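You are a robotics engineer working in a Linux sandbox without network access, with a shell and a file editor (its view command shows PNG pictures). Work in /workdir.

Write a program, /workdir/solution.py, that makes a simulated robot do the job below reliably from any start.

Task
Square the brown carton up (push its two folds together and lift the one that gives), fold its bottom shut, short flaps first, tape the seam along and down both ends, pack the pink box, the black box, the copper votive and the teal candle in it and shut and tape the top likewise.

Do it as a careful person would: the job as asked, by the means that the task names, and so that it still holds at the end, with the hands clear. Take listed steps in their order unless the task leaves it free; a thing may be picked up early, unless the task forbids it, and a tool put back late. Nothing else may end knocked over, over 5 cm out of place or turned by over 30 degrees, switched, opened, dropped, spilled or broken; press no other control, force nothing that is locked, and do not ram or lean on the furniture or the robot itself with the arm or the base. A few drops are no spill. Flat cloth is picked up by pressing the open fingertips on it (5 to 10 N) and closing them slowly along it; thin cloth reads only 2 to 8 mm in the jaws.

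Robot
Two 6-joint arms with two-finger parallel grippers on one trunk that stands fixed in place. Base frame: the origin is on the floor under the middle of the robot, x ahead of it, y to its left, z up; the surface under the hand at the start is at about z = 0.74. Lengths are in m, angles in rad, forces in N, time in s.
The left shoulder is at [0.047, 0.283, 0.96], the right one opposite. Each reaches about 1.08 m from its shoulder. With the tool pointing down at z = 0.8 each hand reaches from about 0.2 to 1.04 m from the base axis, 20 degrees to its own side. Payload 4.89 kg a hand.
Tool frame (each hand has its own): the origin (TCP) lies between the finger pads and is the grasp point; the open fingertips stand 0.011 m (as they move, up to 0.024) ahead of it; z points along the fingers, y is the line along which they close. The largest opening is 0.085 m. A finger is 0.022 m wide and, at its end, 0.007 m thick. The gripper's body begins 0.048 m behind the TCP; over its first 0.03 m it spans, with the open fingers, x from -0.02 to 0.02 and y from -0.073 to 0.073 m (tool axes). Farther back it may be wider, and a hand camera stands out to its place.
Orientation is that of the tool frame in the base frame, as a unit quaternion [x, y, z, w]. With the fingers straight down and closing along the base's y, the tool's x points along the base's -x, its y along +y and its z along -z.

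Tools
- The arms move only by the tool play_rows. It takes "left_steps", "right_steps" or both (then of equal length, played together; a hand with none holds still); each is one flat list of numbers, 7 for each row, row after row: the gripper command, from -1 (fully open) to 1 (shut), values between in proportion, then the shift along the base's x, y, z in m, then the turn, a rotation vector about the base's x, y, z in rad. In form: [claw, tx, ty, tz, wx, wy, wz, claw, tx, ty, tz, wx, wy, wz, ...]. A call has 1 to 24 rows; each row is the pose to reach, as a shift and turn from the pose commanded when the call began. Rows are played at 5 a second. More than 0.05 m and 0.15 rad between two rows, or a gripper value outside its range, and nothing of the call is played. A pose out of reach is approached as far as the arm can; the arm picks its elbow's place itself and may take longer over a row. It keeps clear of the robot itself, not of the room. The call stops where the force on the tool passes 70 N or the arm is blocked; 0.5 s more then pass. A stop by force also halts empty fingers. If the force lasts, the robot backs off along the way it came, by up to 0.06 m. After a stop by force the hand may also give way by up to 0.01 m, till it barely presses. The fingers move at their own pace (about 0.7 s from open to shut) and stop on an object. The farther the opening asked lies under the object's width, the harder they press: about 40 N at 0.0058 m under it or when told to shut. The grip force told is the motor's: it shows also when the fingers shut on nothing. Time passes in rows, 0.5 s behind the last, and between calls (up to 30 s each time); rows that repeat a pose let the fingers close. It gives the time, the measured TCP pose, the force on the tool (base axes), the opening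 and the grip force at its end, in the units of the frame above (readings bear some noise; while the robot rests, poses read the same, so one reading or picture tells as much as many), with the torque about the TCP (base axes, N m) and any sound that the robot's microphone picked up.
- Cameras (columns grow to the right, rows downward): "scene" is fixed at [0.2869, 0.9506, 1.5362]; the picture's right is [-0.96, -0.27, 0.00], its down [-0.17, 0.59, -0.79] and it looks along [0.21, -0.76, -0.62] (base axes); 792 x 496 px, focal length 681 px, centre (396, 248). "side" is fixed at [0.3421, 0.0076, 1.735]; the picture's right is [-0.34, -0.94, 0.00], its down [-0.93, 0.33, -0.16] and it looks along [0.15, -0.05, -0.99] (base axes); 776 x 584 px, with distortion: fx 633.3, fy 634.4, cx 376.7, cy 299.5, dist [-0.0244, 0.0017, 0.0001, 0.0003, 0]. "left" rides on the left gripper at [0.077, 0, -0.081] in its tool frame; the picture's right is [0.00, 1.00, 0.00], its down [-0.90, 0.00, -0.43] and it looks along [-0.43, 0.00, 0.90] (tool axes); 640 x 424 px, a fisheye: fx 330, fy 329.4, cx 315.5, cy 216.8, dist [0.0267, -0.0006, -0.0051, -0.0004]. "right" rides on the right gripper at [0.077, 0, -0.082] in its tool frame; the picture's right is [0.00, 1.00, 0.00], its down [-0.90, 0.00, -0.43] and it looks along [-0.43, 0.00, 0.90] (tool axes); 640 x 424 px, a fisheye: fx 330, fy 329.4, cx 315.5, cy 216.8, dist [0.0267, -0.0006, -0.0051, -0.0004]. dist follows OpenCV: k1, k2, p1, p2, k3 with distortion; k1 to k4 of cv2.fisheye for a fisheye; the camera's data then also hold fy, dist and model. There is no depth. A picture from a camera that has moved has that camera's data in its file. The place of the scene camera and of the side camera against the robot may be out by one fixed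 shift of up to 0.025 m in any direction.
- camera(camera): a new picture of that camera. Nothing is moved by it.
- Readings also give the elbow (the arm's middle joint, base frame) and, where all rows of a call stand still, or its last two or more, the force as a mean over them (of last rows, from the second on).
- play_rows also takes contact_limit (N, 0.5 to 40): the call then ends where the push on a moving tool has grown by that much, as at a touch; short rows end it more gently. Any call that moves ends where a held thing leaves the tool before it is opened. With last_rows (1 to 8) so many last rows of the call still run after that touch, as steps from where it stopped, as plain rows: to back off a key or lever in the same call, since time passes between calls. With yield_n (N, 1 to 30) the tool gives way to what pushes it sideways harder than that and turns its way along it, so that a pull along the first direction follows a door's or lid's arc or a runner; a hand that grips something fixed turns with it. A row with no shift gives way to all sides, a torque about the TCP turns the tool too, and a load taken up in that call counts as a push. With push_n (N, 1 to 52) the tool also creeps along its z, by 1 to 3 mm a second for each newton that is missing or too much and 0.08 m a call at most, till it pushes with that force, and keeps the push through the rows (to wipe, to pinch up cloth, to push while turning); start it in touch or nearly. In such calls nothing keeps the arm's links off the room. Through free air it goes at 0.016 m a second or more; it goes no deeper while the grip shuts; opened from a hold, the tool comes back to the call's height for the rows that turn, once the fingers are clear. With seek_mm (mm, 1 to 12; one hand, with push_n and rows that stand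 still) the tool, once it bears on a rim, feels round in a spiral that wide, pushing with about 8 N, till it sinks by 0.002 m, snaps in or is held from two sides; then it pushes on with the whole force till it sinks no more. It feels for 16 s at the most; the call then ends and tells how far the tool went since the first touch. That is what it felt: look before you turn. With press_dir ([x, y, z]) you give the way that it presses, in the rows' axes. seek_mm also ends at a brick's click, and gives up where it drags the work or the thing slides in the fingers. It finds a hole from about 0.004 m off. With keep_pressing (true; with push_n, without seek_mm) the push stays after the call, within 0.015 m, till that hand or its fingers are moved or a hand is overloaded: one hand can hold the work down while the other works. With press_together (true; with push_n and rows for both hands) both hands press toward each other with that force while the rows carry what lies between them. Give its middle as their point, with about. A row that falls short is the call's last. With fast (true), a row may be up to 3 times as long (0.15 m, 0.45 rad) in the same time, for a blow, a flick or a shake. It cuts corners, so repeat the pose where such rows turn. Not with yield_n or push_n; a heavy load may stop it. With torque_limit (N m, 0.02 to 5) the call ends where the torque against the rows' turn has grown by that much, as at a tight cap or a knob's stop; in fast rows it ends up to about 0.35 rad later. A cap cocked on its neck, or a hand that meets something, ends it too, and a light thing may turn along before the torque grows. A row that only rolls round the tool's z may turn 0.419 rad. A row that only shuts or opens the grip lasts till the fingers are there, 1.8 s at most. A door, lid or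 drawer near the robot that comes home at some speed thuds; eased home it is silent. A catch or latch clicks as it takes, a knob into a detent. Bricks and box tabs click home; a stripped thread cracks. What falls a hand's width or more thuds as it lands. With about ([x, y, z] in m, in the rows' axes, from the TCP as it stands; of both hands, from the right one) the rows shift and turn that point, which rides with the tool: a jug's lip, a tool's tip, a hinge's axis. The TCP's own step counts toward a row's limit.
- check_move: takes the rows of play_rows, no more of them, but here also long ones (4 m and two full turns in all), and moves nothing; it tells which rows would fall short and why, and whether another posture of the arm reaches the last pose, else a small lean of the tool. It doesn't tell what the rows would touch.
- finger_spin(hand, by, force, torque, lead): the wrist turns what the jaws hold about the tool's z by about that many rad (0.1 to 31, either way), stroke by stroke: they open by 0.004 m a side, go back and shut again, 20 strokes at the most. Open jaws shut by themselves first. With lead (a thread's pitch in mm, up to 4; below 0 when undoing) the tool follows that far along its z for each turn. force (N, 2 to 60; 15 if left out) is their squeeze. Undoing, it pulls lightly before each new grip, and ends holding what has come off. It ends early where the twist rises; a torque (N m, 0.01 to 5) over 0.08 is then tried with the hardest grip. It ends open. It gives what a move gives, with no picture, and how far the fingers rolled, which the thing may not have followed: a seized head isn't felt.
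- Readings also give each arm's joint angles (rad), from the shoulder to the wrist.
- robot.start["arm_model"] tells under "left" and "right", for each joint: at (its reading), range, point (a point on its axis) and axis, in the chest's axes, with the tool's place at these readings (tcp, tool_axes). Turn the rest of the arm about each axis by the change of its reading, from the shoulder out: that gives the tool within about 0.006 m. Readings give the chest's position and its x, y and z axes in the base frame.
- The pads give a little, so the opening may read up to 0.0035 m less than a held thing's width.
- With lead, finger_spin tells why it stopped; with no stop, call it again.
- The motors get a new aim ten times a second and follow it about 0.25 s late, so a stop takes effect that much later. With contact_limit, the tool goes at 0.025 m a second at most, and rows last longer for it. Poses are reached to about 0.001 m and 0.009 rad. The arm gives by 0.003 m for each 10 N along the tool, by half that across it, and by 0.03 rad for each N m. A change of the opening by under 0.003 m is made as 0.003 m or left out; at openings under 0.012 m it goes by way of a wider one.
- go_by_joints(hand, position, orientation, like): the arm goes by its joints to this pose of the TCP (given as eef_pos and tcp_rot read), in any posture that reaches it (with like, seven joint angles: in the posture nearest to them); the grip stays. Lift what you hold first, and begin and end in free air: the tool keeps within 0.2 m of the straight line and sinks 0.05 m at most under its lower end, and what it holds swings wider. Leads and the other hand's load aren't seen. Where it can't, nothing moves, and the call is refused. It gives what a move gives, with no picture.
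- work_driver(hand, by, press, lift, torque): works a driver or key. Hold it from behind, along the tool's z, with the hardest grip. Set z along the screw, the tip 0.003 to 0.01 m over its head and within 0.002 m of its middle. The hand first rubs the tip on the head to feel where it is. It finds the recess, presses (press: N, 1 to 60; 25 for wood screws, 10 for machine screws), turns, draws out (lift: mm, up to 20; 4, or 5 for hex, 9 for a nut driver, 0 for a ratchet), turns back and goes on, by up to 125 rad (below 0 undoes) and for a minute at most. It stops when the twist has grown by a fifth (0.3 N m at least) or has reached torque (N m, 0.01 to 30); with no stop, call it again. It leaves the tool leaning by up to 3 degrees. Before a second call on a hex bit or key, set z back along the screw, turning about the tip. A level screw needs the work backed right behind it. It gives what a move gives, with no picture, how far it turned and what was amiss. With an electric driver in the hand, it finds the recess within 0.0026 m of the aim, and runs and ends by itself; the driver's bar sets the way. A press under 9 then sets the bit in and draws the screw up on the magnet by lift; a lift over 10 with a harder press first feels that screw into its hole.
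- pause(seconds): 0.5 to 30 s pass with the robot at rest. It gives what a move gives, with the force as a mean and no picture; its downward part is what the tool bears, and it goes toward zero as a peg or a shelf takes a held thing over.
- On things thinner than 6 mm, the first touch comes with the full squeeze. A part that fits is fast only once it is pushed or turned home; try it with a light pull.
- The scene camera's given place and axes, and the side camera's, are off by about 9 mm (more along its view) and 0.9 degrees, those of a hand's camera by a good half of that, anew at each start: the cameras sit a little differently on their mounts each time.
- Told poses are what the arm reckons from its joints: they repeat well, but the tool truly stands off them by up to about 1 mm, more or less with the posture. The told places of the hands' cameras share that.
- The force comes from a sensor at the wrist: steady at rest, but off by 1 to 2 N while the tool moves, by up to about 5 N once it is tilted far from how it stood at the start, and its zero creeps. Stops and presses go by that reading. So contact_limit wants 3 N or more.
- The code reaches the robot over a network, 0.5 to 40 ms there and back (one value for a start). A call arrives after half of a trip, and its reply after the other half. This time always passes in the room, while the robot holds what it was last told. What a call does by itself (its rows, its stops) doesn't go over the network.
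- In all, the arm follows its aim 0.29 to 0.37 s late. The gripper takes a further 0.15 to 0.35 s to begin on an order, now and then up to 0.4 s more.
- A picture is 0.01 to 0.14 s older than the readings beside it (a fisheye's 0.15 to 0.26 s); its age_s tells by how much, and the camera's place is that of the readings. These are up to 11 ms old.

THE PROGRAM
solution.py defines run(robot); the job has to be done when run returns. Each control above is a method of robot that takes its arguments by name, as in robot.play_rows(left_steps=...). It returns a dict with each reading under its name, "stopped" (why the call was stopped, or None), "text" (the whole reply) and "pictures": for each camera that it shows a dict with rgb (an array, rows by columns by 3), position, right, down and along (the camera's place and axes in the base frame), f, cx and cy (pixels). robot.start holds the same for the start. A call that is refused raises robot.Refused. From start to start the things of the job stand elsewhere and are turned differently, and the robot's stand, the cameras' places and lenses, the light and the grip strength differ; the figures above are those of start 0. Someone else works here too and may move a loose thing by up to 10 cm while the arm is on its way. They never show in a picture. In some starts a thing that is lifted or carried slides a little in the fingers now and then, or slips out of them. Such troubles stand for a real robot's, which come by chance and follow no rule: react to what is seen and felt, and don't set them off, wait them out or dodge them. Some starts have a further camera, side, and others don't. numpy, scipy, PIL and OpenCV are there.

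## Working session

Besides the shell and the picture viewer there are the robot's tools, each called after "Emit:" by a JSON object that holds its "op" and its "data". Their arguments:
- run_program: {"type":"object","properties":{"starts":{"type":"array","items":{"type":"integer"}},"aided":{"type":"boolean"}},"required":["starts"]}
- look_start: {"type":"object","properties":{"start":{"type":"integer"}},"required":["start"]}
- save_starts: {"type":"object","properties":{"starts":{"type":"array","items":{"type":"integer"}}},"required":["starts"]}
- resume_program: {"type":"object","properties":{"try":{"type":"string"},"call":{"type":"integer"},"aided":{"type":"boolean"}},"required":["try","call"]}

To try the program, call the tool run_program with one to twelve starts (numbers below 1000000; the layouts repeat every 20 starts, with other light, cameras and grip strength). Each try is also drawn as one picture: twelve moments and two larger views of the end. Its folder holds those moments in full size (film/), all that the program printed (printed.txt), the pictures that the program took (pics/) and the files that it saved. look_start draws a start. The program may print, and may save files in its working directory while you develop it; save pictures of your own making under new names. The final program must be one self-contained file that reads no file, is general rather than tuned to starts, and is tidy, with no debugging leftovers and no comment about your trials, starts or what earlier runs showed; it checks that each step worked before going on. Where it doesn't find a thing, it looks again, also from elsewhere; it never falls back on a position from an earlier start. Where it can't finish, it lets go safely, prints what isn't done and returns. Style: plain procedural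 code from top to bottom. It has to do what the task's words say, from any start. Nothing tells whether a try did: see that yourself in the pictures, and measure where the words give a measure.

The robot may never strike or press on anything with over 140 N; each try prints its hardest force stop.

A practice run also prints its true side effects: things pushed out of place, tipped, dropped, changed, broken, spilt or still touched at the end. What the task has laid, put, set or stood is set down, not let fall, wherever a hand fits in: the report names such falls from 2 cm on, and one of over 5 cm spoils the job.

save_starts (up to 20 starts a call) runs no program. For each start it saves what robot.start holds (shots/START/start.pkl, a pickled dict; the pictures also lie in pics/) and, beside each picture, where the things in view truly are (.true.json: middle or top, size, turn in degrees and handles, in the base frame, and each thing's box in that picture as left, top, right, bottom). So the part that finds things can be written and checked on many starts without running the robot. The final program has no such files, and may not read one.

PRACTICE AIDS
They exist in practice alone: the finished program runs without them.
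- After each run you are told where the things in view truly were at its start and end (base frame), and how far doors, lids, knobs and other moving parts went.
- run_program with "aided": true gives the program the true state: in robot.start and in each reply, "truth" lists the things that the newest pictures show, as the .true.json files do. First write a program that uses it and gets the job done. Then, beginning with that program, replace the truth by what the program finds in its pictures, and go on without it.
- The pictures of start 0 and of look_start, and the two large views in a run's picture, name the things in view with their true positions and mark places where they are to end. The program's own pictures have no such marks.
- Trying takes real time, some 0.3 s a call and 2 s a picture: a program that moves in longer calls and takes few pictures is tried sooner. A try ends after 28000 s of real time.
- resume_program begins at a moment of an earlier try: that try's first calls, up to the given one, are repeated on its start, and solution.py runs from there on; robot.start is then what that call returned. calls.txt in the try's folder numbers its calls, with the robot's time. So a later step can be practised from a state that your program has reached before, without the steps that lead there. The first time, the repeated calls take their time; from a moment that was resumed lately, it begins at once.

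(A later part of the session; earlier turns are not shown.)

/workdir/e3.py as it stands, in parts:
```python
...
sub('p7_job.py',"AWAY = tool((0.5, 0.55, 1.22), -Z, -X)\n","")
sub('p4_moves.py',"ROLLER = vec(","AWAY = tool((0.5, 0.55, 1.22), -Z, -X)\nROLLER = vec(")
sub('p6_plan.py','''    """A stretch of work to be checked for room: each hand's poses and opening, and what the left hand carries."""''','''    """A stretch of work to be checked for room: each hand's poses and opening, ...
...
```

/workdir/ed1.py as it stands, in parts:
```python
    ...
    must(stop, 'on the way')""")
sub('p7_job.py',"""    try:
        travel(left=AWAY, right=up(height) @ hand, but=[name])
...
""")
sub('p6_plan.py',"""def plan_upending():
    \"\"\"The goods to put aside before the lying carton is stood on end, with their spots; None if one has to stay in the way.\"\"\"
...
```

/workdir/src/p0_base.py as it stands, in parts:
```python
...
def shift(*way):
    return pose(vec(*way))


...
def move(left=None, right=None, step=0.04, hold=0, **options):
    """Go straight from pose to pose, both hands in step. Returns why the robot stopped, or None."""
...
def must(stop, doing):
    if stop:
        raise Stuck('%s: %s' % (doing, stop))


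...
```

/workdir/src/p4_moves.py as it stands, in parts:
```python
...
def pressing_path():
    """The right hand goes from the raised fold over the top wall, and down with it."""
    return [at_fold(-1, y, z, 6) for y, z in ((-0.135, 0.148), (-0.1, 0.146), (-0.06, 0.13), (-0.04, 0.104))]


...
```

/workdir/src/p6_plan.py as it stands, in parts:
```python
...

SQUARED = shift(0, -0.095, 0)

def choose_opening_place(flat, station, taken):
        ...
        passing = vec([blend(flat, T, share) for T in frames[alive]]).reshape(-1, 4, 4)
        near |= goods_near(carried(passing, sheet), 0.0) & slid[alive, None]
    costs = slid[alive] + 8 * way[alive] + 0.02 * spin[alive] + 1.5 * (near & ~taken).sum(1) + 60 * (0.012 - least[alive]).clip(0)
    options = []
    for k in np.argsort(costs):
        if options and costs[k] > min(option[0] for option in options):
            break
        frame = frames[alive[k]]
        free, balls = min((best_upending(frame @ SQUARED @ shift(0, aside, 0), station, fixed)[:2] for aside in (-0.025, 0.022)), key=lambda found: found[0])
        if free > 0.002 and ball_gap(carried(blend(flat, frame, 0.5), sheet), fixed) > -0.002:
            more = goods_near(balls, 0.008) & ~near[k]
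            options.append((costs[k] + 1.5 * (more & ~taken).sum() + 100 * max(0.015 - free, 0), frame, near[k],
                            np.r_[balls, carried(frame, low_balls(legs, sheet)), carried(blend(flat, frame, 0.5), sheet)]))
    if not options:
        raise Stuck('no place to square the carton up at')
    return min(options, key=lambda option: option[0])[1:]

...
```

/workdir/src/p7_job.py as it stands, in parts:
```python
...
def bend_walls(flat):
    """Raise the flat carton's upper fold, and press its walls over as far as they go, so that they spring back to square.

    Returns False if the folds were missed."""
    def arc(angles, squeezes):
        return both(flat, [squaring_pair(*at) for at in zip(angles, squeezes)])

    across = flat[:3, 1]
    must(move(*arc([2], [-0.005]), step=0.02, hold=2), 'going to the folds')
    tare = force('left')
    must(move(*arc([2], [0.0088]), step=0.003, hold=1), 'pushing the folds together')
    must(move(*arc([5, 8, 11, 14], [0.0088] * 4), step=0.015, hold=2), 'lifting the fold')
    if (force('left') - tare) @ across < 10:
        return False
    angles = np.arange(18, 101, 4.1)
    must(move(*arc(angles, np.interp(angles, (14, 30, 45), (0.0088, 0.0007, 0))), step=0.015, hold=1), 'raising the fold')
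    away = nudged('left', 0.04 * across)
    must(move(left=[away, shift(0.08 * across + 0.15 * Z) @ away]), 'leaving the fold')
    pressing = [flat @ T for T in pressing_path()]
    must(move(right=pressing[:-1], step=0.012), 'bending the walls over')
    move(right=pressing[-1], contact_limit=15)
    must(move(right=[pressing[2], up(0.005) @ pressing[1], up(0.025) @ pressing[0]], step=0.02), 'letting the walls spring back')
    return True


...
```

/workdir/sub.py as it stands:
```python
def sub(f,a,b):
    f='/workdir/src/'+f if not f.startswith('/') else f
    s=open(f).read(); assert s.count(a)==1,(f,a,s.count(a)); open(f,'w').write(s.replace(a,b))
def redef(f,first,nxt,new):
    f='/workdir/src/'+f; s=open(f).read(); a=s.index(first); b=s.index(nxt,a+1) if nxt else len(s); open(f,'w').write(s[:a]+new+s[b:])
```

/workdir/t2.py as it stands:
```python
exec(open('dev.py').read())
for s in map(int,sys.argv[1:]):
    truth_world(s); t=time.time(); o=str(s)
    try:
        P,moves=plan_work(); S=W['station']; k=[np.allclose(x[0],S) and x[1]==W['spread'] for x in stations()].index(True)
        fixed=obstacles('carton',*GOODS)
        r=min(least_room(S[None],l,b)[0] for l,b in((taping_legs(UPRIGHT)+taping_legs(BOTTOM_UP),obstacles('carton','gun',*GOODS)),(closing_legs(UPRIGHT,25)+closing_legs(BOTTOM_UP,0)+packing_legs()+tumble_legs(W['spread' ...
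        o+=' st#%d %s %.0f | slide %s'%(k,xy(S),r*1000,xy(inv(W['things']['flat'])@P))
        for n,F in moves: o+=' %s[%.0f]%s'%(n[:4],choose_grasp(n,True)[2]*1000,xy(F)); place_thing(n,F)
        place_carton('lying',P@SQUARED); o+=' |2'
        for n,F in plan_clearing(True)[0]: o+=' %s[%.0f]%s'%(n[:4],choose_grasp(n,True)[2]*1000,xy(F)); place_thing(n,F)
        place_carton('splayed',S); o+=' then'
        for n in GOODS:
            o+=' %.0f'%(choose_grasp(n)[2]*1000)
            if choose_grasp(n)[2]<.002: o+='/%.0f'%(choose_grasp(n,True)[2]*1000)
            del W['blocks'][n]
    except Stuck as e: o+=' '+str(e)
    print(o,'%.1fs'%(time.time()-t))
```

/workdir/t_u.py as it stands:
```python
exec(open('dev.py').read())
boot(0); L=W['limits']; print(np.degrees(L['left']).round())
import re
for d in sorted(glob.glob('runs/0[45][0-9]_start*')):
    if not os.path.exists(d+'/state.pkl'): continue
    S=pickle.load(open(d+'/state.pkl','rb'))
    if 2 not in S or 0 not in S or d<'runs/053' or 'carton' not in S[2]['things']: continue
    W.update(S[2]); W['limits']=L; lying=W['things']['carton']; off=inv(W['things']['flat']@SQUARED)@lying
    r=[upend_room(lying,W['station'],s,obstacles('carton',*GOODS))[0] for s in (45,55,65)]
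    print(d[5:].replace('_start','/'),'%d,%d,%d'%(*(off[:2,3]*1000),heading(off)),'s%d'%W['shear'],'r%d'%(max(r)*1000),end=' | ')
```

Emit:
{"op": "run_program", "data": {"starts": [116,144,114,141], "aided": true}}

```text
start 116: the program ran to its end; ended at 106 s after 48 calls; force stops 0; side effects: none; picture: runs/058_start116/film.png
truly, at the start (base frame, m): brown carton middle [0.325, 0.148, 0.742], turned -88.0 degrees; pink box middle [0.375, -0.142, 0.763], turned 1.0 degrees; brown carton inside top [0.28, 0.146, 0.823], turned -88.0 degrees; black box middle [0.619, -0.202, 0.757], turned 116.0 degrees; copper votive middle [0.273, -0.183, 0.771], turned 13.0 degrees; teal candle middle [0.407, -0.251, 0.773], turned -139.0 degrees; carton leaflet middle [0.711, 0.165, 0.873], turned -83.0 degrees; brown carton right top flap middle [0.419, -0.034, 0.745], turned to -0.0 degrees (shut 90.0, open 0.0); brown carton back top flap middle [0.422, -0.009, 0.751], turned to 0.0 degrees (shut 90.0, open 0.0); video lamp switch middle [0.65, -0.502, 1.033], slid to 0.008 (shut 0.0, open 0.008); brown carton back wall middle [0.331, -0.012, 0.751], turned to 178.0 degrees (shut 90.0, open 0.0); red tape gun middle [0.41, 0.378, 0.769], turned 9.0 degrees; brown carton left top flap middle [0.411, 0.176, 0.748], turned to 0.0 degrees (shut 90.0, open 0.0); brown carton front top flap middle [0.416, 0.151, 0.742], turned to 0.0 degrees (shut 90.0, open 0.0); brown carton right bottom flap middle [0.244, -0.041, 0.745], turned to -0.0 degrees (shut 90.0, open 0.0); brown carton back bottom flap middle [0.24, -0.016, 0.751], turned to 0.0 degrees (shut 90.0, open 0.0)
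truly, at the end (base frame, m): brown carton middle [0.384, 0.013, 0.742], turned -95.0 degrees; pink box middle [0.495, -0.186, 0.763], turned 150.0 degrees; brown carton inside top [0.339, 0.017, 0.823], turned -95.0 degrees; black box middle [0.619, -0.202, 0.757], turned 116.0 degrees; copper votive middle [0.273, -0.183, 0.771], turned 13.0 degrees; teal candle middle [0.407, -0.251, 0.773], turned -139.0 degrees; brown carton back bottom flap middle [0.29, -0.012, 0.902], turned to 0.0 degrees (shut 90.0, open 0.0); brown carton back wall middle [0.381, -0.02, 0.902], turned to 102.1 degrees (shut 90.0, open 0.0); brown carton back top flap middle [0.472, -0.028, 0.902], turned to 0.0 degrees (shut 90.0, open 0.0); brown carton left bottom flap middle [0.305, 0.111, 0.822], turned to -0.0 degrees (shut 90.0, open 0.0); brown carton right bottom flap middle [0.286, -0.102, 0.821], turned to -0.0 degrees (shut 90.0, open 0.0); brown carton right wall middle [0.373, -0.11, 0.822], turned to 77.9 degrees (shut 90.0, open 0.0); brown carton left wall middle [0.392, 0.103, 0.822], turned to 77.9 degrees (shut 90.0, open 0.0); brown carton right top flap middle [0.46, -0.117, 0.821], turned to -0.0 degrees (shut 90.0, open 0.0); brown carton left top flap middle [0.479, 0.096, 0.822], turned to -0.0 degrees (shut 90.0, open 0.0); brown carton front bottom flap middle [0.293, 0.021, 0.742], turned to 0.1 degrees (shut 90.0, open 0.0)
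truly, parts that move: brown carton right top flap turns from 90 (shut) to 0 (open) degrees: -0 at the start, -0 to -0 on the way, -0 at the end; brown carton back top flap turns from 90 (shut) to 0 (open) degrees: 0 at the start, 0 to 0 on the way, 0 at the end; video lamp switch slides from 0 (shut) to 8 (open) mm: 8 at the start, 8 to 8 on the way, 8 at the end; brown carton back wall turns from 90 (shut) to 0 (open) degrees: 178 at the start, 45 to 178 on the way, 102.1 at the end; brown carton left top flap turns from 90 (shut) to 0 (open) degrees: 0 at the start, 0 to 0 on the way, -0 at the end; brown carton front top flap turns from 90 (shut) to 0 (open) degrees: 0 at the start, 0 to 0.1 on the way, 0.1 at the end; brown carton right bottom flap turns from 90 (shut) to 0 (open) degrees: -0 at the start, -0 to -0 on the way, -0 at the end; brown carton back bottom flap turns from 90 (shut) to 0 (open) degrees: 0 at the start, 0 to 0 on the way, 0 at the end
done 1 t=104

start 144: the program ran to its end; ended at 82 s after 39 calls; force stops 0; side effects: none; picture: runs/058_start144/film.png
truly, at the start (base frame, m): brown carton middle [0.347, 0.143, 0.742], turned -63.0 degrees; pink box middle [0.253, -0.196, 0.763], turned -48.0 degrees; brown carton inside top [0.307, 0.123, 0.823], turned -63.0 degrees; black box middle [0.567, -0.192, 0.757], turned -139.0 degrees; copper votive middle [0.433, -0.25, 0.771], turned -37.0 degrees; teal candle middle [0.347, -0.245, 0.773], turned 101.0 degrees; video lamp switch middle [0.65, -0.502, 1.033], slid to 0.008 (shut 0.0, open 0.008); brown carton back top flap middle [0.501, 0.043, 0.751], turned to 0.0 degrees (shut 90.0, open 0.0); brown carton front top flap middle [0.428, 0.185, 0.742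], turned to 0.0 degrees (shut 90.0, open 0.0); brown carton left top flap middle [0.413, 0.206, 0.748], turned to 0.0 degrees (shut 90.0, open 0.0); brown carton right top flap middle [0.509, 0.018, 0.745], turned to -0.0 degrees (shut 90.0, open 0.0); carton leaflet middle [0.743, 0.009, 0.873], turned -91.0 degrees; brown carton back wall middle [0.419, 0.001, 0.751], turned to 178.0 degrees (shut 90.0, open 0.0); brown carton left wall middle [0.335, 0.166, 0.748], turned to 2.0 degrees (shut 90.0, open 0.0); brown carton right wall middle [0.431, -0.022, 0.745], turned to 2.0 degrees (shut 90.0, open 0.0); video lamp middle [0.591, -0.6, 0.513], turned 90.0 degrees
truly, at the end (base frame, m): brown carton middle [0.382, 0.022, 0.742], turned -94.0 degrees; pink box middle [0.253, -0.196, 0.763], turned -48.0 degrees; brown carton inside top [0.337, 0.025, 0.823], turned -94.0 degrees; black box middle [0.567, -0.192, 0.757], turned -139.0 degrees; copper votive middle [0.433, -0.25, 0.771], turned -37.0 degrees; teal candle middle [0.347, -0.245, 0.773], turned 101.0 degrees; brown carton back bottom flap middle [0.288, -0.001, 0.903], turned to 0.0 degrees (shut 90.0, open 0.0); brown carton back wall middle [0.38, -0.007, 0.903], turned to 100.6 degrees (shut 90.0, open 0.0); brown carton back top flap middle [0.471, -0.013, 0.903], turned to 0.0 degrees (shut 90.0, open 0.0); brown carton left bottom flap middle [0.301, 0.12, 0.823], turned to -0.0 degrees (shut 90.0, open 0.0); brown carton right bottom flap middle [0.286, -0.093, 0.822], turned to -0.0 degrees (shut 90.0, open 0.0); brown carton right wall middle [0.373, -0.099, 0.822], turned to 79.4 degrees (shut 90.0, open 0.0); brown carton left wall middle [0.388, 0.114, 0.823], turned to 79.4 degrees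 (shut 90.0, open 0.0); brown carton right top flap middle [0.46, -0.105, 0.822], turned to -0.0 degrees (shut 90.0, open 0.0); brown carton left top flap middle [0.475, 0.108, 0.823], turned to -0.0 degrees (shut 90.0, open 0.0); brown carton front bottom flap middle [0.29, 0.028, 0.742], turned to 0.0 degrees (shut 90.0, open 0.0)
truly, parts that move: video lamp switch slides from 0 (shut) to 8 (open) mm: 8 at the start, 8 to 8 on the way, 8 at the end; brown carton back top flap turns from 90 (shut) to 0 (open) degrees: 0 at the start, 0 to 0 on the way, 0 at the end; brown carton front top flap turns from 90 (shut) to 0 (open) degrees: 0 at the start, 0 to 0 on the way, 0 at the end; brown carton left top flap turns from 90 (shut) to 0 (open) degrees: 0 at the start, 0 to 0 on the way, -0 at the end; brown carton right top flap turns from 90 (shut) to 0 (open) degrees: -0 at the start, -0 to -0 on the way, -0 at the end; brown carton back wall turns from 90 (shut) to 0 (open) degrees: 178 at the start, 45 to 178 on the way, 100.6 at the end; brown carton left wall turns from 90 (shut) to 0 (open) degrees: 2 at the start, 2 to 135 on the way, 79.4 at the end; brown carton right wall turns from 90 (shut) to 0 (open) degrees: 2 at the start, 2 to 79.4 on the way, 79.4 at the end
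done 1 t=80

start 114: the program ran to its end; ended at 126 s after 53 calls; force stops 0; side effects: none; picture: runs/058_start114/film.png
truly, at the start (base frame, m): brown carton middle [0.675, 0.117, 0.742], turned -135.0 degrees; pink box middle [0.568, -0.214, 0.763], turned -57.0 degrees; brown carton inside top [0.644, 0.148, 0.823], turned -135.0 degrees; black box middle [0.488, -0.14, 0.757], turned 107.0 degrees; copper votive middle [0.32, -0.065, 0.771], turned 135.0 degrees; teal candle middle [0.359, 0.041, 0.773], turned 142.0 degrees; brown carton left bottom flap middle [0.631, 0.196, 0.748], turned to 0.0 degrees (shut 90.0, open 0.0); brown carton front bottom flap middle [0.611, 0.181, 0.742], turned to 0.0 degrees (shut 90.0, open 0.0); brown carton left wall middle [0.693, 0.134, 0.748], turned to 2.0 degrees (shut 90.0, open 0.0); carton leaflet middle [0.858, -0.18, 0.873], turned -135.0 degrees; brown carton back top flap middle [0.627, -0.061, 0.751], turned to 0.0 degrees (shut 90.0, open 0.0); red tape gun middle [0.829, 0.265, 0.769], turned -35.0 degrees; brown carton back bottom flap middle [0.498, 0.068, 0.751], turned to 0.0 degrees (shut 90.0, open 0.0); brown carton left top flap middle [0.755, 0.072, 0.748], turned to 0.0 degrees (shut 90.0, open 0.0); brown carton back wall middle [0.562, 0.003, 0.751], turned to 178.0 degrees (shut 90.0, open 0.0); brown carton front top flap middle [0.74, 0.052, 0.742], turned to 0.0 degrees (shut 90.0, open 0.0)
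truly, at the end (base frame, m): brown carton middle [0.581, 0.022, 0.742], turned -135.0 degrees; pink box middle [0.568, -0.214, 0.763], turned -57.0 degrees; brown carton inside top [0.549, 0.053, 0.823], turned -135.0 degrees; black box middle [0.449, -0.171, 0.757], turned -90.0 degrees; copper votive middle [0.32, -0.065, 0.771], turned 135.0 degrees; teal candle middle [0.45, -0.273, 0.773], turned -23.0 degrees; brown carton back bottom flap middle [0.493, 0.063, 0.902], turned to 0.0 degrees (shut 90.0, open 0.0); brown carton back wall middle [0.557, -0.002, 0.902], turned to 102.0 degrees (shut 90.0, open 0.0); brown carton back top flap middle [0.622, -0.066, 0.902], turned to 0.0 degrees (shut 90.0, open 0.0); brown carton right wall middle [0.493, -0.066, 0.822], turned to 78.0 degrees (shut 90.0, open 0.0); brown carton right top flap middle [0.555, -0.128, 0.821], turned to -0.0 degrees (shut 90.0, open 0.0); brown carton left bottom flap middle [0.583, 0.147, 0.822], turned to -0.0 degrees (shut 90.0, open 0.0); brown carton right bottom flap middle [0.432, -0.004, 0.821], turned to -0.0 degrees (shut 90.0, open 0.0); brown carton left wall middle [0.644, 0.085, 0.822], turned to 78.0 degrees (shut 90.0, open 0.0); brown carton left top flap middle [0.706, 0.024, 0.822], turned to -0.0 degrees (shut 90.0, open 0.0); brown carton front bottom flap middle [0.516, 0.086, 0.742], turned to 0.0 degrees (shut 90.0, open 0.0)
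truly, parts that move: brown carton left bottom flap turns from 90 (shut) to 0 (open) degrees: 0 at the start, 0 to 0 on the way, -0 at the end; brown carton front bottom flap turns from 90 (shut) to 0 (open) degrees: 0 at the start, 0 to 0 on the way, 0 at the end; brown carton left wall turns from 90 (shut) to 0 (open) degrees: 2 at the start, 2 to 135 on the way, 78 at the end; brown carton back top flap turns from 90 (shut) to 0 (open) degrees: 0 at the start, 0 to 0 on the way, 0 at the end; brown carton back bottom flap turns from 90 (shut) to 0 (open) degrees: 0 at the start, 0 to 0 on the way, 0 at the end; brown carton left top flap turns from 90 (shut) to 0 (open) degrees: 0 at the start, 0 to 0 on the way, -0 at the end; brown carton back wall turns from 90 (shut) to 0 (open) degrees: 178 at the start, 45 to 178 on the way, 102 at the end; brown carton front top flap turns from 90 (shut) to 0 (open) degrees: 0 at the start, 0 to 0 on the way, 0 at the end
done 1 t=124

start 141: the program ran to its end; ended at 120 s after 52 calls; force stops 0; side effects: none; picture: runs/058_start141/film.png
truly, at the start (base frame, m): pink box middle [0.548, -0.093, 0.763], turned -123.0 degrees; brown carton inside top [0.572, 0.257, 0.823], turned -100.0 degrees; black box middle [0.68, -0.137, 0.757], turned -122.0 degrees; copper votive middle [0.75, -0.015, 0.771], turned 84.0 degrees; teal candle middle [0.431, -0.128, 0.773], turned 147.0 degrees; brown carton left bottom flap middle [0.535, 0.289, 0.748], turned to 0.0 degrees (shut 90.0, open 0.0); brown carton front bottom flap middle [0.526, 0.265, 0.742], turned to 0.0 degrees (shut 90.0, open 0.0); brown carton left wall middle [0.621, 0.274, 0.748], turned to 2.0 degrees (shut 90.0, open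 0.0); red tape gun middle [0.607, 0.477, 0.769], turned 10.0 degrees; brown carton left top flap middle [0.707, 0.259, 0.748], turned to 0.0 degrees (shut 90.0, open 0.0); brown carton back bottom flap middle [0.499, 0.108, 0.751], turned to 0.0 degrees (shut 90.0, open 0.0); brown carton right top flap middle [0.67, 0.052, 0.745], turned to -0.0 degrees (shut 90.0, open 0.0); brown carton front top flap middle [0.706, 0.233, 0.742], turned to 0.0 degrees (shut 90.0, open 0.0); brown carton back top flap middle [0.679, 0.076, 0.751], turned to 0.0 degrees (shut 90.0, open 0.0); brown carton back wall middle [0.589, 0.092, 0.751], turned to 178.0 degrees (shut 90.0, open 0.0); brown carton right bottom flap middle [0.498, 0.082, 0.745], turned to -0.0 degrees (shut 90.0, open 0.0)
truly, at the end (base frame, m): brown carton middle [0.594, 0.116, 0.742], turned -100.0 degrees; pink box middle [0.54, -0.155, 0.763], turned -60.0 degrees; brown carton inside top [0.55, 0.123, 0.823], turned -100.0 degrees; black box middle [0.68, -0.137, 0.757], turned -122.0 degrees; copper votive middle [0.75, -0.015, 0.771], turned 84.0 degrees; teal candle middle [0.434, -0.155, 0.773], turned 162.0 degrees; brown carton back bottom flap middle [0.499, 0.098, 0.902], turned to 0.0 degrees (shut 90.0, open 0.0); brown carton back wall middle [0.589, 0.082, 0.902], turned to 102.2 degrees (shut 90.0, open 0.0); brown carton back top flap middle [0.679, 0.067, 0.902], turned to 0.0 degrees (shut 90.0, open 0.0); brown carton left bottom flap middle [0.524, 0.219, 0.822], turned to 0.0 degrees (shut 90.0, open 0.0); brown carton right bottom flap middle [0.487, 0.009, 0.821], turned to -0.0 degrees (shut 90.0, open 0.0); brown carton right wall middle [0.573, -0.006, 0.822], turned to 77.8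 degrees (shut 90.0, open 0.0); brown carton left wall middle [0.61, 0.204, 0.822], turned to 77.8 degrees (shut 90.0, open 0.0); brown carton right top flap middle [0.659, -0.021, 0.821], turned to -0.0 degrees (shut 90.0, open 0.0); brown carton left top flap middle [0.696, 0.189, 0.822], turned to 0.0 degrees (shut 90.0, open 0.0); brown carton front bottom flap middle [0.504, 0.131, 0.742], turned to 0.0 degrees (shut 90.0, open 0.0)
truly, parts that move: brown carton left bottom flap turns from 90 (shut) to 0 (open) degrees: 0 at the start, 0 to 0 on the way, 0 at the end; brown carton front bottom flap turns from 90 (shut) to 0 (open) degrees: 0 at the start, 0 to 0 on the way, 0 at the end; brown carton left wall turns from 90 (shut) to 0 (open) degrees: 2 at the start, 2 to 135 on the way, 77.8 at the end; brown carton left top flap turns from 90 (shut) to 0 (open) degrees: 0 at the start, 0 to 0 on the way, 0 at the end; brown carton back bottom flap turns from 90 (shut) to 0 (open) degrees: 0 at the start, 0 to 0 on the way, 0 at the end; brown carton right top flap turns from 90 (shut) to 0 (open) degrees: -0 at the start, -0 to -0 on the way, -0 at the end; brown carton front top flap turns from 90 (shut) to 0 (open) degrees: 0 at the start, 0 to 0 on the way, 0 at the end; brown carton back top flap turns from 90 (shut) to 0 (open) degrees: 0 at the start, 0 to 0 on the way, 0 at the end
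done 1 t=118
```

```bash
cd /workdir && for s in 116 114 144 141; do ./lg 058_start$s 1 1 | cut -c1-170 | tail -14 | grep -v 'pic .* right$' | grep -v ',11[0-9][0-9]\]' ; echo; done
```

```text
 83.0 l[404,261,763] F2,28,-2 o50 r[369,-128,801] F-3,-28,4 o50
 88.1 l[392,120,763] F0,22,20 o53g7 r[373,-102,921] F-3,-3,38 o54g12
 89.7 l[396,178,802] F0,-2,0 o50 r[374,-101,922] F-2,0,4 o49 @ 3 (left hand): the held thing left the tool
 91.2 l[400,233,905] F0,-2,0 o50 
 93.9 r[380,-4,888] F0,-1,1 o50
 95.5 r[381,6,879] F-1,2,4 o50 @ 1 (right hand): TOUCH
 97.6 r[374,-81,930] F-1,0,0 o50
 98.6 l[401,243,975] F0,-2,0 o50 r[372,-91,1001] F0,0,-1 o50
104.2 pic 13 left [0.384,0.013,0.742] -95.0 0 lw=77
 104.2 lying [ 0.381 -0.005 -4.73 13.668 0.578 -10.787 3.001 6.435] 0.451 0.798
 104.2 lying [ 0.381 -0.005 -4.75 13.561 0.662 -10.243 2.893 6.627] 0.449 0.797
 104.2 lying [ 0.381 -0.005 -4.8 13.148 -0.31 -2.947 3.068 5.87 ] 0.374 0.778

 106.8 l[656,96,764] F13,10,11 o50g3 r[499,-62,922] F-2,-1,35 o52g10
 108.4 l[699,141,810] F-1,0,-2 o49 r[500,-61,923] F-1,0,4 o49 @ 3 (left hand): the held thing left the tool
 109.8 l[736,176,906] F-1,-1,-2 o49 
 112.5 r[567,8,888] F0,-1,2 o49
 114.1 r[573,14,879] F0,0,2 o49 @ 1 (right hand): TOUCH
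 116.1 r[514,-46,931] F0,0,0 o49
 117.2 l[742,182,976] F-1,-1,-2 o49 r[507,-53,1002] F0,-1,0 o49
 120.9 l[615,119,1075] F-1,0,-1 o49 r[503,-88,1070] F0,0,0 o49
124.5 pic 12 left [0.581,0.022,0.742] -135.0 0 lw=78
 124.5 lying [ 0.57 0.012 -44.589 11.528 -0.012 2.175 0.006 1.165] 0.408 0.916
 124.5 lying [ 0.565 0.006 -44.698 16.517 -0.384 2.812 7.45 1.483] 0.413 0.749
 124.5 lying [ 0.535 -0.024 -44.912 38.62 -2.966 0.925 0.77 9.765] 0.302 0.418

 58.3 l[396,266,763] F1,30,-1 o50 r[370,-123,801] F-2,-28,5 o50
 64.2 l[388,124,763] F0,21,20 o48g6 r[374,-97,920] F-1,-3,36 o53g12
 66.2 l[394,238,906] F0,0,0 o50 r[374,-96,920] F-1,3,36 o53g11
 68.3 r[377,-22,899] F0,0,2 o50 @ 8 (right hand): the held thing left the tool
 69.6 r[378,1,890] F0,-1,1 o50
 71.5 r[380,13,877] F0,0,2 o50 @ 1 (right hand): TOUCH
 73.6 r[373,-76,931] F0,0,0 o50
 74.7 l[394,248,976] F-1,0,1 o50 r[372,-85,1002] F0,0,0 o50
80.2 pic 12 left [0.382,0.022,0.742] -94.0 0 lw=79
 80.2 lying [ 0.38 0.005 -3.984 12.013 -0.183 -9.438 2.008 -11.342] 0.596 0.78
 80.2 lying [ 0.38 0.005 -3.999 12.219 -0.033 -0.229 1.942 -10.028] 0.442 0.754
 80.2 lying [ 0.379 0.004 -3.946 12.695 0.165 -9.985 1.442 -13.424] 0.326 0.786

 100.1 l[614,221,764] F3,18,17 o52g6 r[575,0,921] F-1,-1,31 o53g10
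 102.0 l[622,282,810] F0,-1,0 o50 r[576,1,922] F0,-1,3 o50 @ 3 (left hand): the held thing left the tool
 103.4 l[631,332,906] F0,-1,0 o50 
 106.0 r[590,97,888] F-1,0,1 o50
 107.7 r[593,108,879] F0,1,3 o50 @ 1 (right hand): TOUCH
 109.8 r[577,23,931] F0,0,0 o50
 110.8 l[633,342,976] F1,0,0 o50 r[575,13,1001] F0,1,0 o50
118.4 pic 12 left [0.594,0.116,0.742] -100.0 0 lw=77
 118.4 lying [ 0.588 0.096 -9.408 12.822 -1.042 -16.561 4.23 8.898] 0.427 0.835
 118.4 lying [ 0.589 0.096 -9.552 12.833 -0.73 11.745 3.76 7.798] 0.442 0.835
 118.4 lying [ 0.589 0.096 -9.524 12.837 -0.825 12.045 3.832 7.897] 0.317 0.831
```

```bash
cd /workdir && cat > ed.py <<'E'
from sub import *
sub('p4_moves.py',"(-0.06, 0.13), (-0.04, 0.104))]","(-0.06, 0.13), (-0.046, 0.112))]")
sub('p7_job.py',"""    must(move(right=pressing[:-1], step=0.012), 'bending the walls over')
    move(right=pressing[-1], contact_limit=15)
""","""    must(move(right=pressing, step=0.012, hold=20), 'bending the walls over')
""")
E
python3 ed.py && ./mk 2
```

```text
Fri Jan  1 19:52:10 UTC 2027
```

Emit:
{"op": "run_program", "data": {"starts": [116,144], "aided": true}}

```text
start 116: the program ran to its end; ended at 141 s after 60 calls; force stops 0; side effects: none; picture: runs/059_start116/film.png
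truly, at the start (base frame, m): brown carton middle [0.325, 0.148, 0.742], turned -88.0 degrees; pink box middle [0.375, -0.142, 0.763], turned 1.0 degrees; brown carton inside top [0.28, 0.146, 0.823], turned -88.0 degrees; black box middle [0.619, -0.202, 0.757], turned 116.0 degrees; copper votive middle [0.273, -0.183, 0.771], turned 13.0 degrees; teal candle middle [0.407, -0.251, 0.773], turned -139.0 degrees; carton leaflet middle [0.711, 0.165, 0.873], turned -83.0 degrees; brown carton right top flap middle [0.419, -0.034, 0.745], turned to -0.0 degrees (shut 90.0, open 0.0); brown carton back top flap middle [0.422, -0.009, 0.751], turned to 0.0 degrees (shut 90.0, open 0.0); video lamp switch middle [0.65, -0.502, 1.033], slid to 0.008 (shut 0.0, open 0.008); brown carton back wall middle [0.331, -0.012, 0.751], turned to 178.0 degrees (shut 90.0, open 0.0); red tape gun middle [0.41, 0.378, 0.769], turned 9.0 degrees; brown carton left top flap middle [0.411, 0.176, 0.748], turned to 0.0 degrees (shut 90.0, open 0.0); brown carton front top flap middle [0.416, 0.151, 0.742], turned to 0.0 degrees (shut 90.0, open 0.0); brown carton right bottom flap middle [0.244, -0.041, 0.745], turned to -0.0 degrees (shut 90.0, open 0.0); brown carton back bottom flap middle [0.24, -0.016, 0.751], turned to 0.0 degrees (shut 90.0, open 0.0)
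truly, at the end (base frame, m): brown carton middle [0.398, 0.079, 0.871], turned -164.0 degrees; pink box middle [0.497, -0.186, 0.763], turned 150.0 degrees; brown carton inside top [0.421, 0.0, 0.916], turned -164.0 degrees; black box middle [0.619, -0.202, 0.757], turned 116.0 degrees; copper votive middle [0.273, -0.183, 0.771], turned 13.0 degrees; teal candle middle [0.407, -0.251, 0.773], turned -139.0 degrees; brown carton front bottom flap middle [0.398, 0.079, 0.963], turned to 0.2 degrees (shut 90.0, open 0.0); brown carton back bottom flap middle [0.443, -0.078, 0.963], turned to 0.0 degrees (shut 90.0, open 0.0); brown carton right bottom flap middle [0.318, -0.03, 0.959], turned to -0.1 degrees (shut 90.0, open 0.0); brown carton left bottom flap middle [0.523, 0.03, 0.959], turned to 0.3 degrees (shut 90.0, open 0.0); brown carton right wall middle [0.318, -0.03, 0.871], turned to 89.5 degrees (shut 90.0, open 0.0); brown carton back wall middle [0.443, -0.078, 0.871], turned to 90.5 degrees (shut 90.0, open 0.0); brown carton left wall middle [0.523, 0.03, 0.871], turned to 89.5 degrees (shut 90.0, open 0.0); brown carton front top flap middle [0.398, 0.079, 0.78], turned to 0.1 degrees (shut 90.0, open 0.0); brown carton right top flap middle [0.318, -0.03, 0.784], turned to -0.0 degrees (shut 90.0, open 0.0); brown carton back top flap middle [0.443, -0.078, 0.78], turned to 1.0 degrees (shut 90.0, open 0.0)
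truly, parts that move: brown carton right top flap turns from 90 (shut) to 0 (open) degrees: -0 at the start, -0 to -0 on the way, -0 at the end; brown carton back top flap turns from 90 (shut) to 0 (open) degrees: 0 at the start, 0 to 1 on the way, 1 at the end; video lamp switch slides from 0 (shut) to 8 (open) mm: 8 at the start, 8 to 8 on the way, 8 at the end; brown carton back wall turns from 90 (shut) to 0 (open) degrees: 178 at the start, 45 to 178 on the way, 90.5 at the end; brown carton left top flap turns from 90 (shut) to 0 (open) degrees: 0 at the start, 0 to 0 on the way, -0 at the end; brown carton front top flap turns from 90 (shut) to 0 (open) degrees: 0 at the start, 0 to 0.1 on the way, 0.1 at the end; brown carton right bottom flap turns from 90 (shut) to 0 (open) degrees: -0 at the start, -1.1 to 0.3 on the way, -0.1 at the end; brown carton back bottom flap turns from 90 (shut) to 0 (open) degrees: 0 at the start, 0 to 0 on the way, 0 at the end
done 2 t=140

start 144: the program ran to its end; ended at 117 s after 51 calls; force stops 0; side effects: none; picture: runs/059_start144/film.png
truly, at the start (base frame, m): brown carton middle [0.347, 0.143, 0.742], turned -63.0 degrees; pink box middle [0.253, -0.196, 0.763], turned -48.0 degrees; brown carton inside top [0.307, 0.123, 0.823], turned -63.0 degrees; black box middle [0.567, -0.192, 0.757], turned -139.0 degrees; copper votive middle [0.433, -0.25, 0.771], turned -37.0 degrees; teal candle middle [0.347, -0.245, 0.773], turned 101.0 degrees; video lamp switch middle [0.65, -0.502, 1.033], slid to 0.008 (shut 0.0, open 0.008); brown carton back top flap middle [0.501, 0.043, 0.751], turned to 0.0 degrees (shut 90.0, open 0.0); brown carton front top flap middle [0.428, 0.185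, 0.742], turned to 0.0 degrees (shut 90.0, open 0.0); brown carton left top flap middle [0.413, 0.206, 0.748], turned to 0.0 degrees (shut 90.0, open 0.0); brown carton right top flap middle [0.509, 0.018, 0.745], turned to -0.0 degrees (shut 90.0, open 0.0); carton leaflet middle [0.743, 0.009, 0.873], turned -91.0 degrees; brown carton back wall middle [0.419, 0.001, 0.751], turned to 178.0 degrees (shut 90.0, open 0.0); brown carton left wall middle [0.335, 0.166, 0.748], turned to 2.0 degrees (shut 90.0, open 0.0); brown carton right wall middle [0.431, -0.022, 0.745], turned to 2.0 degrees (shut 90.0, open 0.0); video lamp middle [0.591, -0.6, 0.513], turned 90.0 degrees
truly, at the end (base frame, m): brown carton middle [0.416, 0.081, 0.871], turned -164.0 degrees; pink box middle [0.253, -0.196, 0.763], turned -48.0 degrees; brown carton inside top [0.439, 0.003, 0.916], turned -164.0 degrees; black box middle [0.567, -0.192, 0.757], turned -139.0 degrees; copper votive middle [0.433, -0.25, 0.771], turned -37.0 degrees; teal candle middle [0.347, -0.245, 0.773], turned 101.0 degrees; brown carton front bottom flap middle [0.416, 0.081, 0.963], turned to 0.0 degrees (shut 90.0, open 0.0); brown carton back bottom flap middle [0.462, -0.076, 0.963], turned to 0.0 degrees (shut 90.0, open 0.0); brown carton right bottom flap middle [0.336, -0.027, 0.959], turned to -0.0 degrees (shut 90.0, open 0.0); brown carton left bottom flap middle [0.542, 0.033, 0.959], turned to -0.1 degrees (shut 90.0, open 0.0); brown carton right wall middle [0.337, -0.028, 0.871], turned to 89.9 degrees (shut 90.0, open 0.0); brown carton back wall middle [0.462, -0.076, 0.871], turned to 90.1 degrees (shut 90.0, open 0.0); brown carton left wall middle [0.542, 0.033, 0.871], turned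 to 89.9 degrees (shut 90.0, open 0.0); brown carton front top flap middle [0.416, 0.081, 0.78], turned to 0.1 degrees (shut 90.0, open 0.0); brown carton right top flap middle [0.336, -0.027, 0.784], turned to -0.0 degrees (shut 90.0, open 0.0); brown carton back top flap middle [0.462, -0.076, 0.78], turned to -0.0 degrees (shut 90.0, open 0.0)
truly, parts that move: video lamp switch slides from 0 (shut) to 8 (open) mm: 8 at the start, 8 to 8 on the way, 8 at the end; brown carton back top flap turns from 90 (shut) to 0 (open) degrees: 0 at the start, 0 to 0 on the way, -0 at the end; brown carton front top flap turns from 90 (shut) to 0 (open) degrees: 0 at the start, 0 to 0.1 on the way, 0.1 at the end; brown carton left top flap turns from 90 (shut) to 0 (open) degrees: 0 at the start, 0 to 0 on the way, -0 at the end; brown carton right top flap turns from 90 (shut) to 0 (open) degrees: -0 at the start, -0 to -0 on the way, -0 at the end; brown carton back wall turns from 90 (shut) to 0 (open) degrees: 178 at the start, 45 to 178 on the way, 90.1 at the end; brown carton left wall turns from 90 (shut) to 0 (open) degrees: 2 at the start, 2 to 135 on the way, 89.9 at the end; brown carton right wall turns from 90 (shut) to 0 (open) degrees: 2 at the start, 2 to 90.4 on the way, 89.9 at the end
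done 2 t=115
```

```bash
cd /workdir && for s in 116 144; do ./lg 059_start$s 1 1 | cut -c1-170 | tail -11 | grep -v 'pic .* right$' | grep -v ',11[0-9][0-9]\]' ; ./lg 059_start$s 2 2 -q | cut -c1-170; echo; done; sed -i "s/d<'runs\/053'/d<'runs\/058'/" t_u.py; python3 t_u.py
```

```text
 94.2 r[381,6,877] F-2,-7,20 o53g7
 98.1 r[381,7,877] F-2,-6,19 o53g6
 99.3 r[378,-24,897] F0,0,0 o49 @ 4 (right hand): the held thing left the tool
 101.0 r[373,-81,932] F-1,0,0 o49
 102.0 l[399,241,975] F0,-2,0 o50 r[372,-92,1002] F0,0,0 o49
107.6 pic 13 left [0.387,0.007,0.742] -94.0 0 lw=89
 107.6 lying [ 0.387 0.008 -3.842 -0.216 0.341 -6.586 1.99 0.125] 0.505 0.845
 107.6 lying [ 0.389 0.037 -4.081 20.229 0.371 0.051 5.758 0.574] 0.348 0.571
 107.6 lying [ 0.382 0.011 -4.13 26.304 0.074 0.612 -1.445 -22.94 ] 0.327 0.305
 107.6 ===== 2 stand it on end
139.8 pic 15 left [0.398,0.079,0.871] -164.0 90 btf=1 lw=89
 139.8 sleeve [ 0.422 0.002 17.005 1.172 -6.81 0.687 -0.32 3.216] 0.522 0.754
 139.8 lying [ 0.448 -0.011 15.784 -3.646 2.849 7.28 0. 0.677] 0.298 0.403
 139.8 lying [ 0.447 -0.049 15.772 20.375 -0.771 26.766 -0.121 4.637] 0.295 0.339
 139.8 lying [ 0.43 0.068 7.549 31.777 -5.879 0.147 0.563 -0.967] 0.225 0.28

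 69.5 r[382,14,877] F-2,-7,18 o51g5
 73.4 
 74.6 r[379,-16,898] F0,1,2 o50 @ 4 (right hand): the held thing left the tool
 76.3 r[376,-74,932] F0,0,0 o50
 77.4 l[394,248,976] F0,0,0 o50 r[375,-84,1002] F0,0,0 o50
83.0 pic 12 left [0.381,0.016,0.742] -93.0 0 lw=88
 83.0 lying [ 0.381 0.017 -3.506 0.328 1.721 -0.419 -0.442 -1.555] 0.578 0.828
 83.0 lying [ 0.382 0.047 -2.502 19.001 13.729 -0.218 -1.482 -0.903] 0.389 0.573
 83.0 lying [ 0.379 -0.003 -3.088 13.743 -1.319 -14.683 2.874 0.05 ] 0.334 0.581
 83.0 ===== 2 stand it on end
115.1 pic 14 left [0.416,0.081,0.871] -164.0 90 lw=89
 115.1 sleeve [ 0.438 0.003 16.834 0.978 0.634 0.846 1.481 1.997] 0.531 0.779
 115.1 lying [ 0.456 -0.02 12.279 3.676 12.591 23.701 0. -7.446] 0.282 0.388
 115.1 lying [ 0.459 -0.05 16.184 21.149 9.77 33.999 0. -7.541] 0.319 0.366
 115.1 lying [ 0.437 0.136 4.445 48.936 0.001 -0.039 -7.16 -10.062] 0.239 0.329

[[-170.  -55.   15.  -66.   12. -175.]
 [ 170.  112.  160.  273.  168.  175.]]
058/114 0,26,0 s11 r25 | 058/116 1,20,0 s13 r12 | 058/141 0,19,0 s12 r22 | 058/144 0,26,0 s12 r12 | 059/116 6,37,0 s0 r12 | 059/144 0,38,0 s0 r3 | 
```

```bash
cd /workdir && cat > ed.py <<'E'
from sub import *
sub('p6_plan.py',"SQUARED = shift(0, -0.095, 0)","SQUARED = shift(0, -0.06, 0)")
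sub('p6_plan.py',"for aside in (-0.025, 0.022))","for aside in (-0.018, 0.012))")
sub('p7_job.py',"step=0.012, hold=20)","step=0.012, hold=19)")
E
python3 ed.py; grep -n "SQUARED =\|hold=19" src/*.py; ./par t2.py | cut -c1-200
```

```text
src/p6_plan.py:105:SQUARED = shift(0, -0.06, 0)
src/p7_job.py:195:    must(move(right=pressing, step=0.012, hold=19), 'bending the walls over')
0 st#0 (0.520 0.000 8) 23 | slide (0.000 0.000 0) copp[24](0.405 -0.185 -150) |2 then 22 25 27 40 7.9s
1 st#0 (0.520 0.040 8) 23 | slide (0.000 0.000 0) teal[47](0.435 -0.155 -150) pink[42](0.540 -0.155 -60) |2 then 26 34 12 17 11.3s
2 st#0 (0.500 0.060 16) 23 | slide (0.000 0.000 -0) pink[15](0.390 -0.140 -150) blac[8](0.645 -0.095 -90) |2 then 16 19 40 19 12.9s
3 st#0 (0.540 -0.020 16) 12 | slide (-0.000 0.000 -0) blac[35](0.570 -0.200 -120) teal[34](0.720 -0.185 30) |2 copp[15](0.675 0.250 -150) then -19/5 11 29 12 28.7s
4 st#0 (0.440 0.000 16) 11 | slide (0.000 0.000 -24) |2 then 17 33 32 16 5.7s
5 st#0 (0.500 0.020 8) 21 | slide (0.020 -0.020 8) pink[31](0.660 -0.140 -90) copp[27](0.495 -0.170 -120) blac[7](0.765 -0.110 90) |2 then 26 15 22 33 15.3s
6 st#0 (0.420 -0.020 8) 11 | slide (0.000 -0.000 -0) copp[24](0.600 -0.185 0) pink[40](0.300 0.295 0) teal[30](0.690 -0.020 0) blac[24](0.735 -0.110 90) |2 then 26 15 21 14 18.1s
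7 st#0 (0.500 0.060 16) 23 | slide (0.000 0.000 0) teal[23](0.615 -0.230 30) copp[26](0.360 -0.125 180) |2 then 30 35 40 40 13.2s
8 st#0 (0.460 0.040 16) 14 | slide (0.020 -0.040 0) pink[17](0.420 -0.185 0) |2 then 16 35 13 40 7.9s
9 st#0 (0.460 -0.040 16) 14 | slide (-0.030 -0.026 -0) pink[35](0.450 -0.245 -120) blac[35](0.525 0.175 30) copp[34](0.615 0.220 120) teal[28](0.255 -0.095 150) |2 then 26 16 29 29 18.7s
10 st#0 (0.440 -0.020 0) 9 | slide (0.023 -0.039 24) teal[30](0.675 -0.125 -150) pink[14](0.765 -0.035 120) copp[38](0.285 0.370 0) |2 then 18 14 21 14 16.3s
11 st#0 (0.440 -0.020 0) 11 | slide (0.088 -0.076 8) pink[35](0.630 0.130 90) teal[47](0.645 -0.005 -30) blac[35](0.570 0.250 90) |2 then 18 35 15 15 19.4s
12 st#0 (0.500 0.020 8) 23 | slide (0.000 0.000 0) pink[21](0.720 -0.095 -30) teal[43](0.840 -0.080 120) copp[25](0.735 0.115 120) |2 then 18 18 20 15 17.6s
13 st#0 (0.500 0.060 16) 23 | slide (0.000 0.000 24) teal[37](0.645 -0.125 0) |2 then 11 29 40 32 10.7s
14 st#0 (0.540 0.040 8) 15 | slide (0.000 -0.000 -0) blac[15](0.435 -0.170 -150) teal[28](0.450 -0.275 60) |2 then 31 17 40 40 11.7s
15 st#0 (0.480 0.040 16) 17 | slide (0.060 -0.019 8) pink[43](0.585 -0.155 -30) |2 then 39 5 15 36 9.1s
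16 st#0 (0.420 -0.020 16) 10 | slide (0.040 -0.002 0) pink[21](0.315 -0.275 -30) |2 then 24 14 13 31 6.4s
17 st#0 (0.480 0.020 16) 23 | slide (0.000 0.000 -0) copp[37](0.375 -0.170 -150) pink[17](0.615 -0.170 0) |2 then 31 35 16 27 12.6s
18 st#0 (0.480 0.000 8) 23 | slide (0.000 -0.000 -0) pink[32](0.465 -0.200 -30) |2 then 23 35 30 39 7.1s
19 st#0 (0.440 0.040 16) 8 | slide (0.000 0.000 24) copp[24](0.465 -0.170 0) blac[13](0.255 -0.110 -120) teal[30](0.555 -0.155 0) |2 then 35 20 23 33 18.0s
```

```bash
cd /workdir && cat mk mv.py; python3 mv.py 056_start119 'carton leaflet' | tail -8; python3 mv.py 055_start119 'carton leaflet' | tail -8; SPY=5,6,7,8,9 ./mk 9
```

```text
#!/usr/bin/env python3
"""mk LAST [RUNDIR FIRST] | mk final"""
import sys,pickle,glob,subprocess,base64,zlib,re
a=sys.argv[1:]
s=''.join(open(f).read() for f in sorted(glob.glob('/workdir/src/p[0-9]*.py')))
if a[0]=='final':
    s=re.sub(r'\n *trace\(.*','',s).rstrip()+'\n'
else:
    state,first=None,0
    if len(a)>1:
        d=glob.glob('/workdir/runs/%s*'%a[1])[0]; first=int(a[2]); Wd=pickle.load(open(d+'/state.pkl','rb'))[first]
        c=[l.split() for l in open(d+'/calls.txt')]; c=[x for x in c if float(x[1])<=Wd['reply']['time']+.051 and x[3]!='camera'][-1]
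        print('resume',d.split('/')[-1],'call',c); state=base64.b64encode(zlib.compress(pickle.dumps(Wd)))
    s+='\nSTATE, FIRST, LAST, SPY = %r, %d, %d, [%s]\n'%(state,first,int(a[0])+1,__import__('os').environ.get('SPY',''))+open('/workdir/src/x_dev.py').read()+(open('/workdir/'+__import__('os').environ['EXP']).read() if 'EXP' in __import__('os').environ else '')
open('/workdir/solution.py','w').write(s); compile(s,'solution.py','exec'); subprocess.run('date')
import pickle,sys,glob,numpy as np
for d in sorted(glob.glob('runs/'+sys.argv[1]+'*')):
    P=pickle.load(open(d+'/views.pkl','rb')); last={}; o=[]
    for p in P:
        for n in sys.argv[2:]:
            if n in p['truth']:
                c=np.array(p['truth'][n]['centre'])
                if n in last and np.linalg.norm(c-last[n][0])>0.002: o.append('%s %.0f-%.0fs %s'%(n[:8],last[n][1],p['t'],((c-last[n][0])*1000).round()))
                last[n]=c,p['t']
    if o: print(d[5:],' | '.join(o))
056_start119 carton l 412-874s [6. 1. 0.]
055_start119 carton l 406-825s [8. 1. 0.]
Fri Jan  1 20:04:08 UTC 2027
```

Emit:
{"op": "run_program", "data": {"starts": [139], "aided": true}}

```text
start 139: the program ran to its end; ended at 863 s after 535 calls; force stops 0; side effects: none; picture: runs/060_start139/film.png
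truly, at the start (base frame, m): brown carton middle [0.451, 0.196, 0.742], turned -104.0 degrees; pink box middle [0.318, -0.22, 0.763], turned -24.0 degrees; brown carton inside top [0.408, 0.207, 0.823], turned -104.0 degrees; black box middle [0.38, -0.109, 0.757], turned 137.0 degrees; copper votive middle [0.465, -0.112, 0.771], turned 2.0 degrees; teal candle middle [0.546, -0.142, 0.773], turned -37.0 degrees; carton leaflet middle [0.736, 0.15, 0.873], turned -82.0 degrees; red tape gun middle [0.431, 0.429, 0.769], turned 1.0 degrees; brown carton left top flap middle [0.542, 0.199, 0.748], turned to 0.0 degrees (shut 90.0, open 0.0); brown carton back top flap middle [0.5, 0.019, 0.751], turned to 0.0 degrees (shut 90.0, open 0.0); brown carton front top flap middle [0.54, 0.174, 0.742], turned to 0.0 degrees (shut 90.0, open 0.0); video lamp switch middle [0.65, -0.452, 1.033], slid to 0.008 (shut 0.0, open 0.008); brown carton left wall middle [0.457, 0.221, 0.748], turned to 2.0 degrees (shut 90.0, open 0.0); brown carton right wall middle [0.405, 0.017, 0.745], turned to 2.0 degrees (shut 90.0, open 0.0); brown carton back wall middle [0.412, 0.041, 0.751], turned to 178.0 degrees (shut 90.0, open 0.0); brown carton left bottom flap middle [0.373, 0.242, 0.748], turned to 0.0 degrees (shut 90.0, open 0.0)
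truly, at the end (base frame, m): brown carton middle [0.411, 0.113, 0.792], turned 15.0 degrees; pink box middle [0.464, 0.072, 0.77], turned 105.0 degrees; brown carton inside top [0.432, 0.034, 0.748], turned 15.0 degrees; black box middle [0.41, -0.003, 0.764], turned 106.0 degrees; copper votive middle [0.486, 0.0, 0.778], turned 74.0 degrees; teal candle middle [0.388, 0.07, 0.78], turned -141.0 degrees; brown carton front top flap middle [0.421, 0.074, 0.843], turned to 90.2 degrees (shut 90.0, open 0.0); brown carton back top flap middle [0.449, -0.003, 0.843], turned to 90.1 degrees (shut 90.0, open 0.0); brown carton left top flap middle [0.371, 0.019, 0.839], turned to 89.9 degrees (shut 90.0, open 0.0); brown carton right top flap middle [0.5, 0.051, 0.839], turned to 89.9 degrees (shut 90.0, open 0.0); brown carton left wall middle [0.332, 0.007, 0.792], turned to 87.6 degrees (shut 90.0, open 0.0); brown carton back wall middle [0.46, -0.043, 0.792], turned to 92.4 degrees (shut 90.0, open 0.0); brown carton right wall middle [0.538, 0.064, 0.792], turned to 87.6 degrees (shut 90.0, open 0.0); brown carton left bottom flap middle [0.371, 0.019, 0.745], turned to 89.7 degrees (shut 90.0, open 0.0); brown carton front bottom flap middle [0.421, 0.074, 0.742], turned to 90.0 degrees (shut 90.0, open 0.0); brown carton back bottom flap middle [0.449, -0.003, 0.742], turned to 90.0 degrees (shut 90.0, open 0.0)
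truly, parts that move: brown carton left top flap turns from 90 (shut) to 0 (open) degrees: 0 at the start, -42.6 to 90.2 on the way, 89.9 at the end; brown carton back top flap turns from 90 (shut) to 0 (open) degrees: 0 at the start, -45.8 to 90.1 on the way, 90.1 at the end; brown carton front top flap turns from 90 (shut) to 0 (open) degrees: 0 at the start, -44.9 to 90.3 on the way, 90.2 at the end; video lamp switch slides from 0 (shut) to 8 (open) mm: 8 at the start, 8 to 8 on the way, 8 at the end; brown carton left wall turns from 90 (shut) to 0 (open) degrees: 2 at the start, 2 to 135 on the way, 87.6 at the end; brown carton right wall turns from 90 (shut) to 0 (open) degrees: 2 at the start, 2 to 90.1 on the way, 87.6 at the end; brown carton back wall turns from 90 (shut) to 0 (open) degrees: 178 at the start, 45 to 178 on the way, 92.4 at the end; brown carton left bottom flap turns from 90 (shut) to 0 (open) degrees: 0 at the start, -0.1 to 92.1 on the way, 89.7 at the end
done 9 t=862
```

```bash
cd /workdir && python3 mv.py 060_start139 'carton leaflet'; ./ev 060; ./mk 9
```

```text
139 {4: 1, 9: 1} 156 s1 LEFT; 275 s4 LEFT; 275 s4 THUD; 289 s4 drag (0.377 0.178 0.820 | 150.; 583 s7 set down 0.005
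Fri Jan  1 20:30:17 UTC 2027
```

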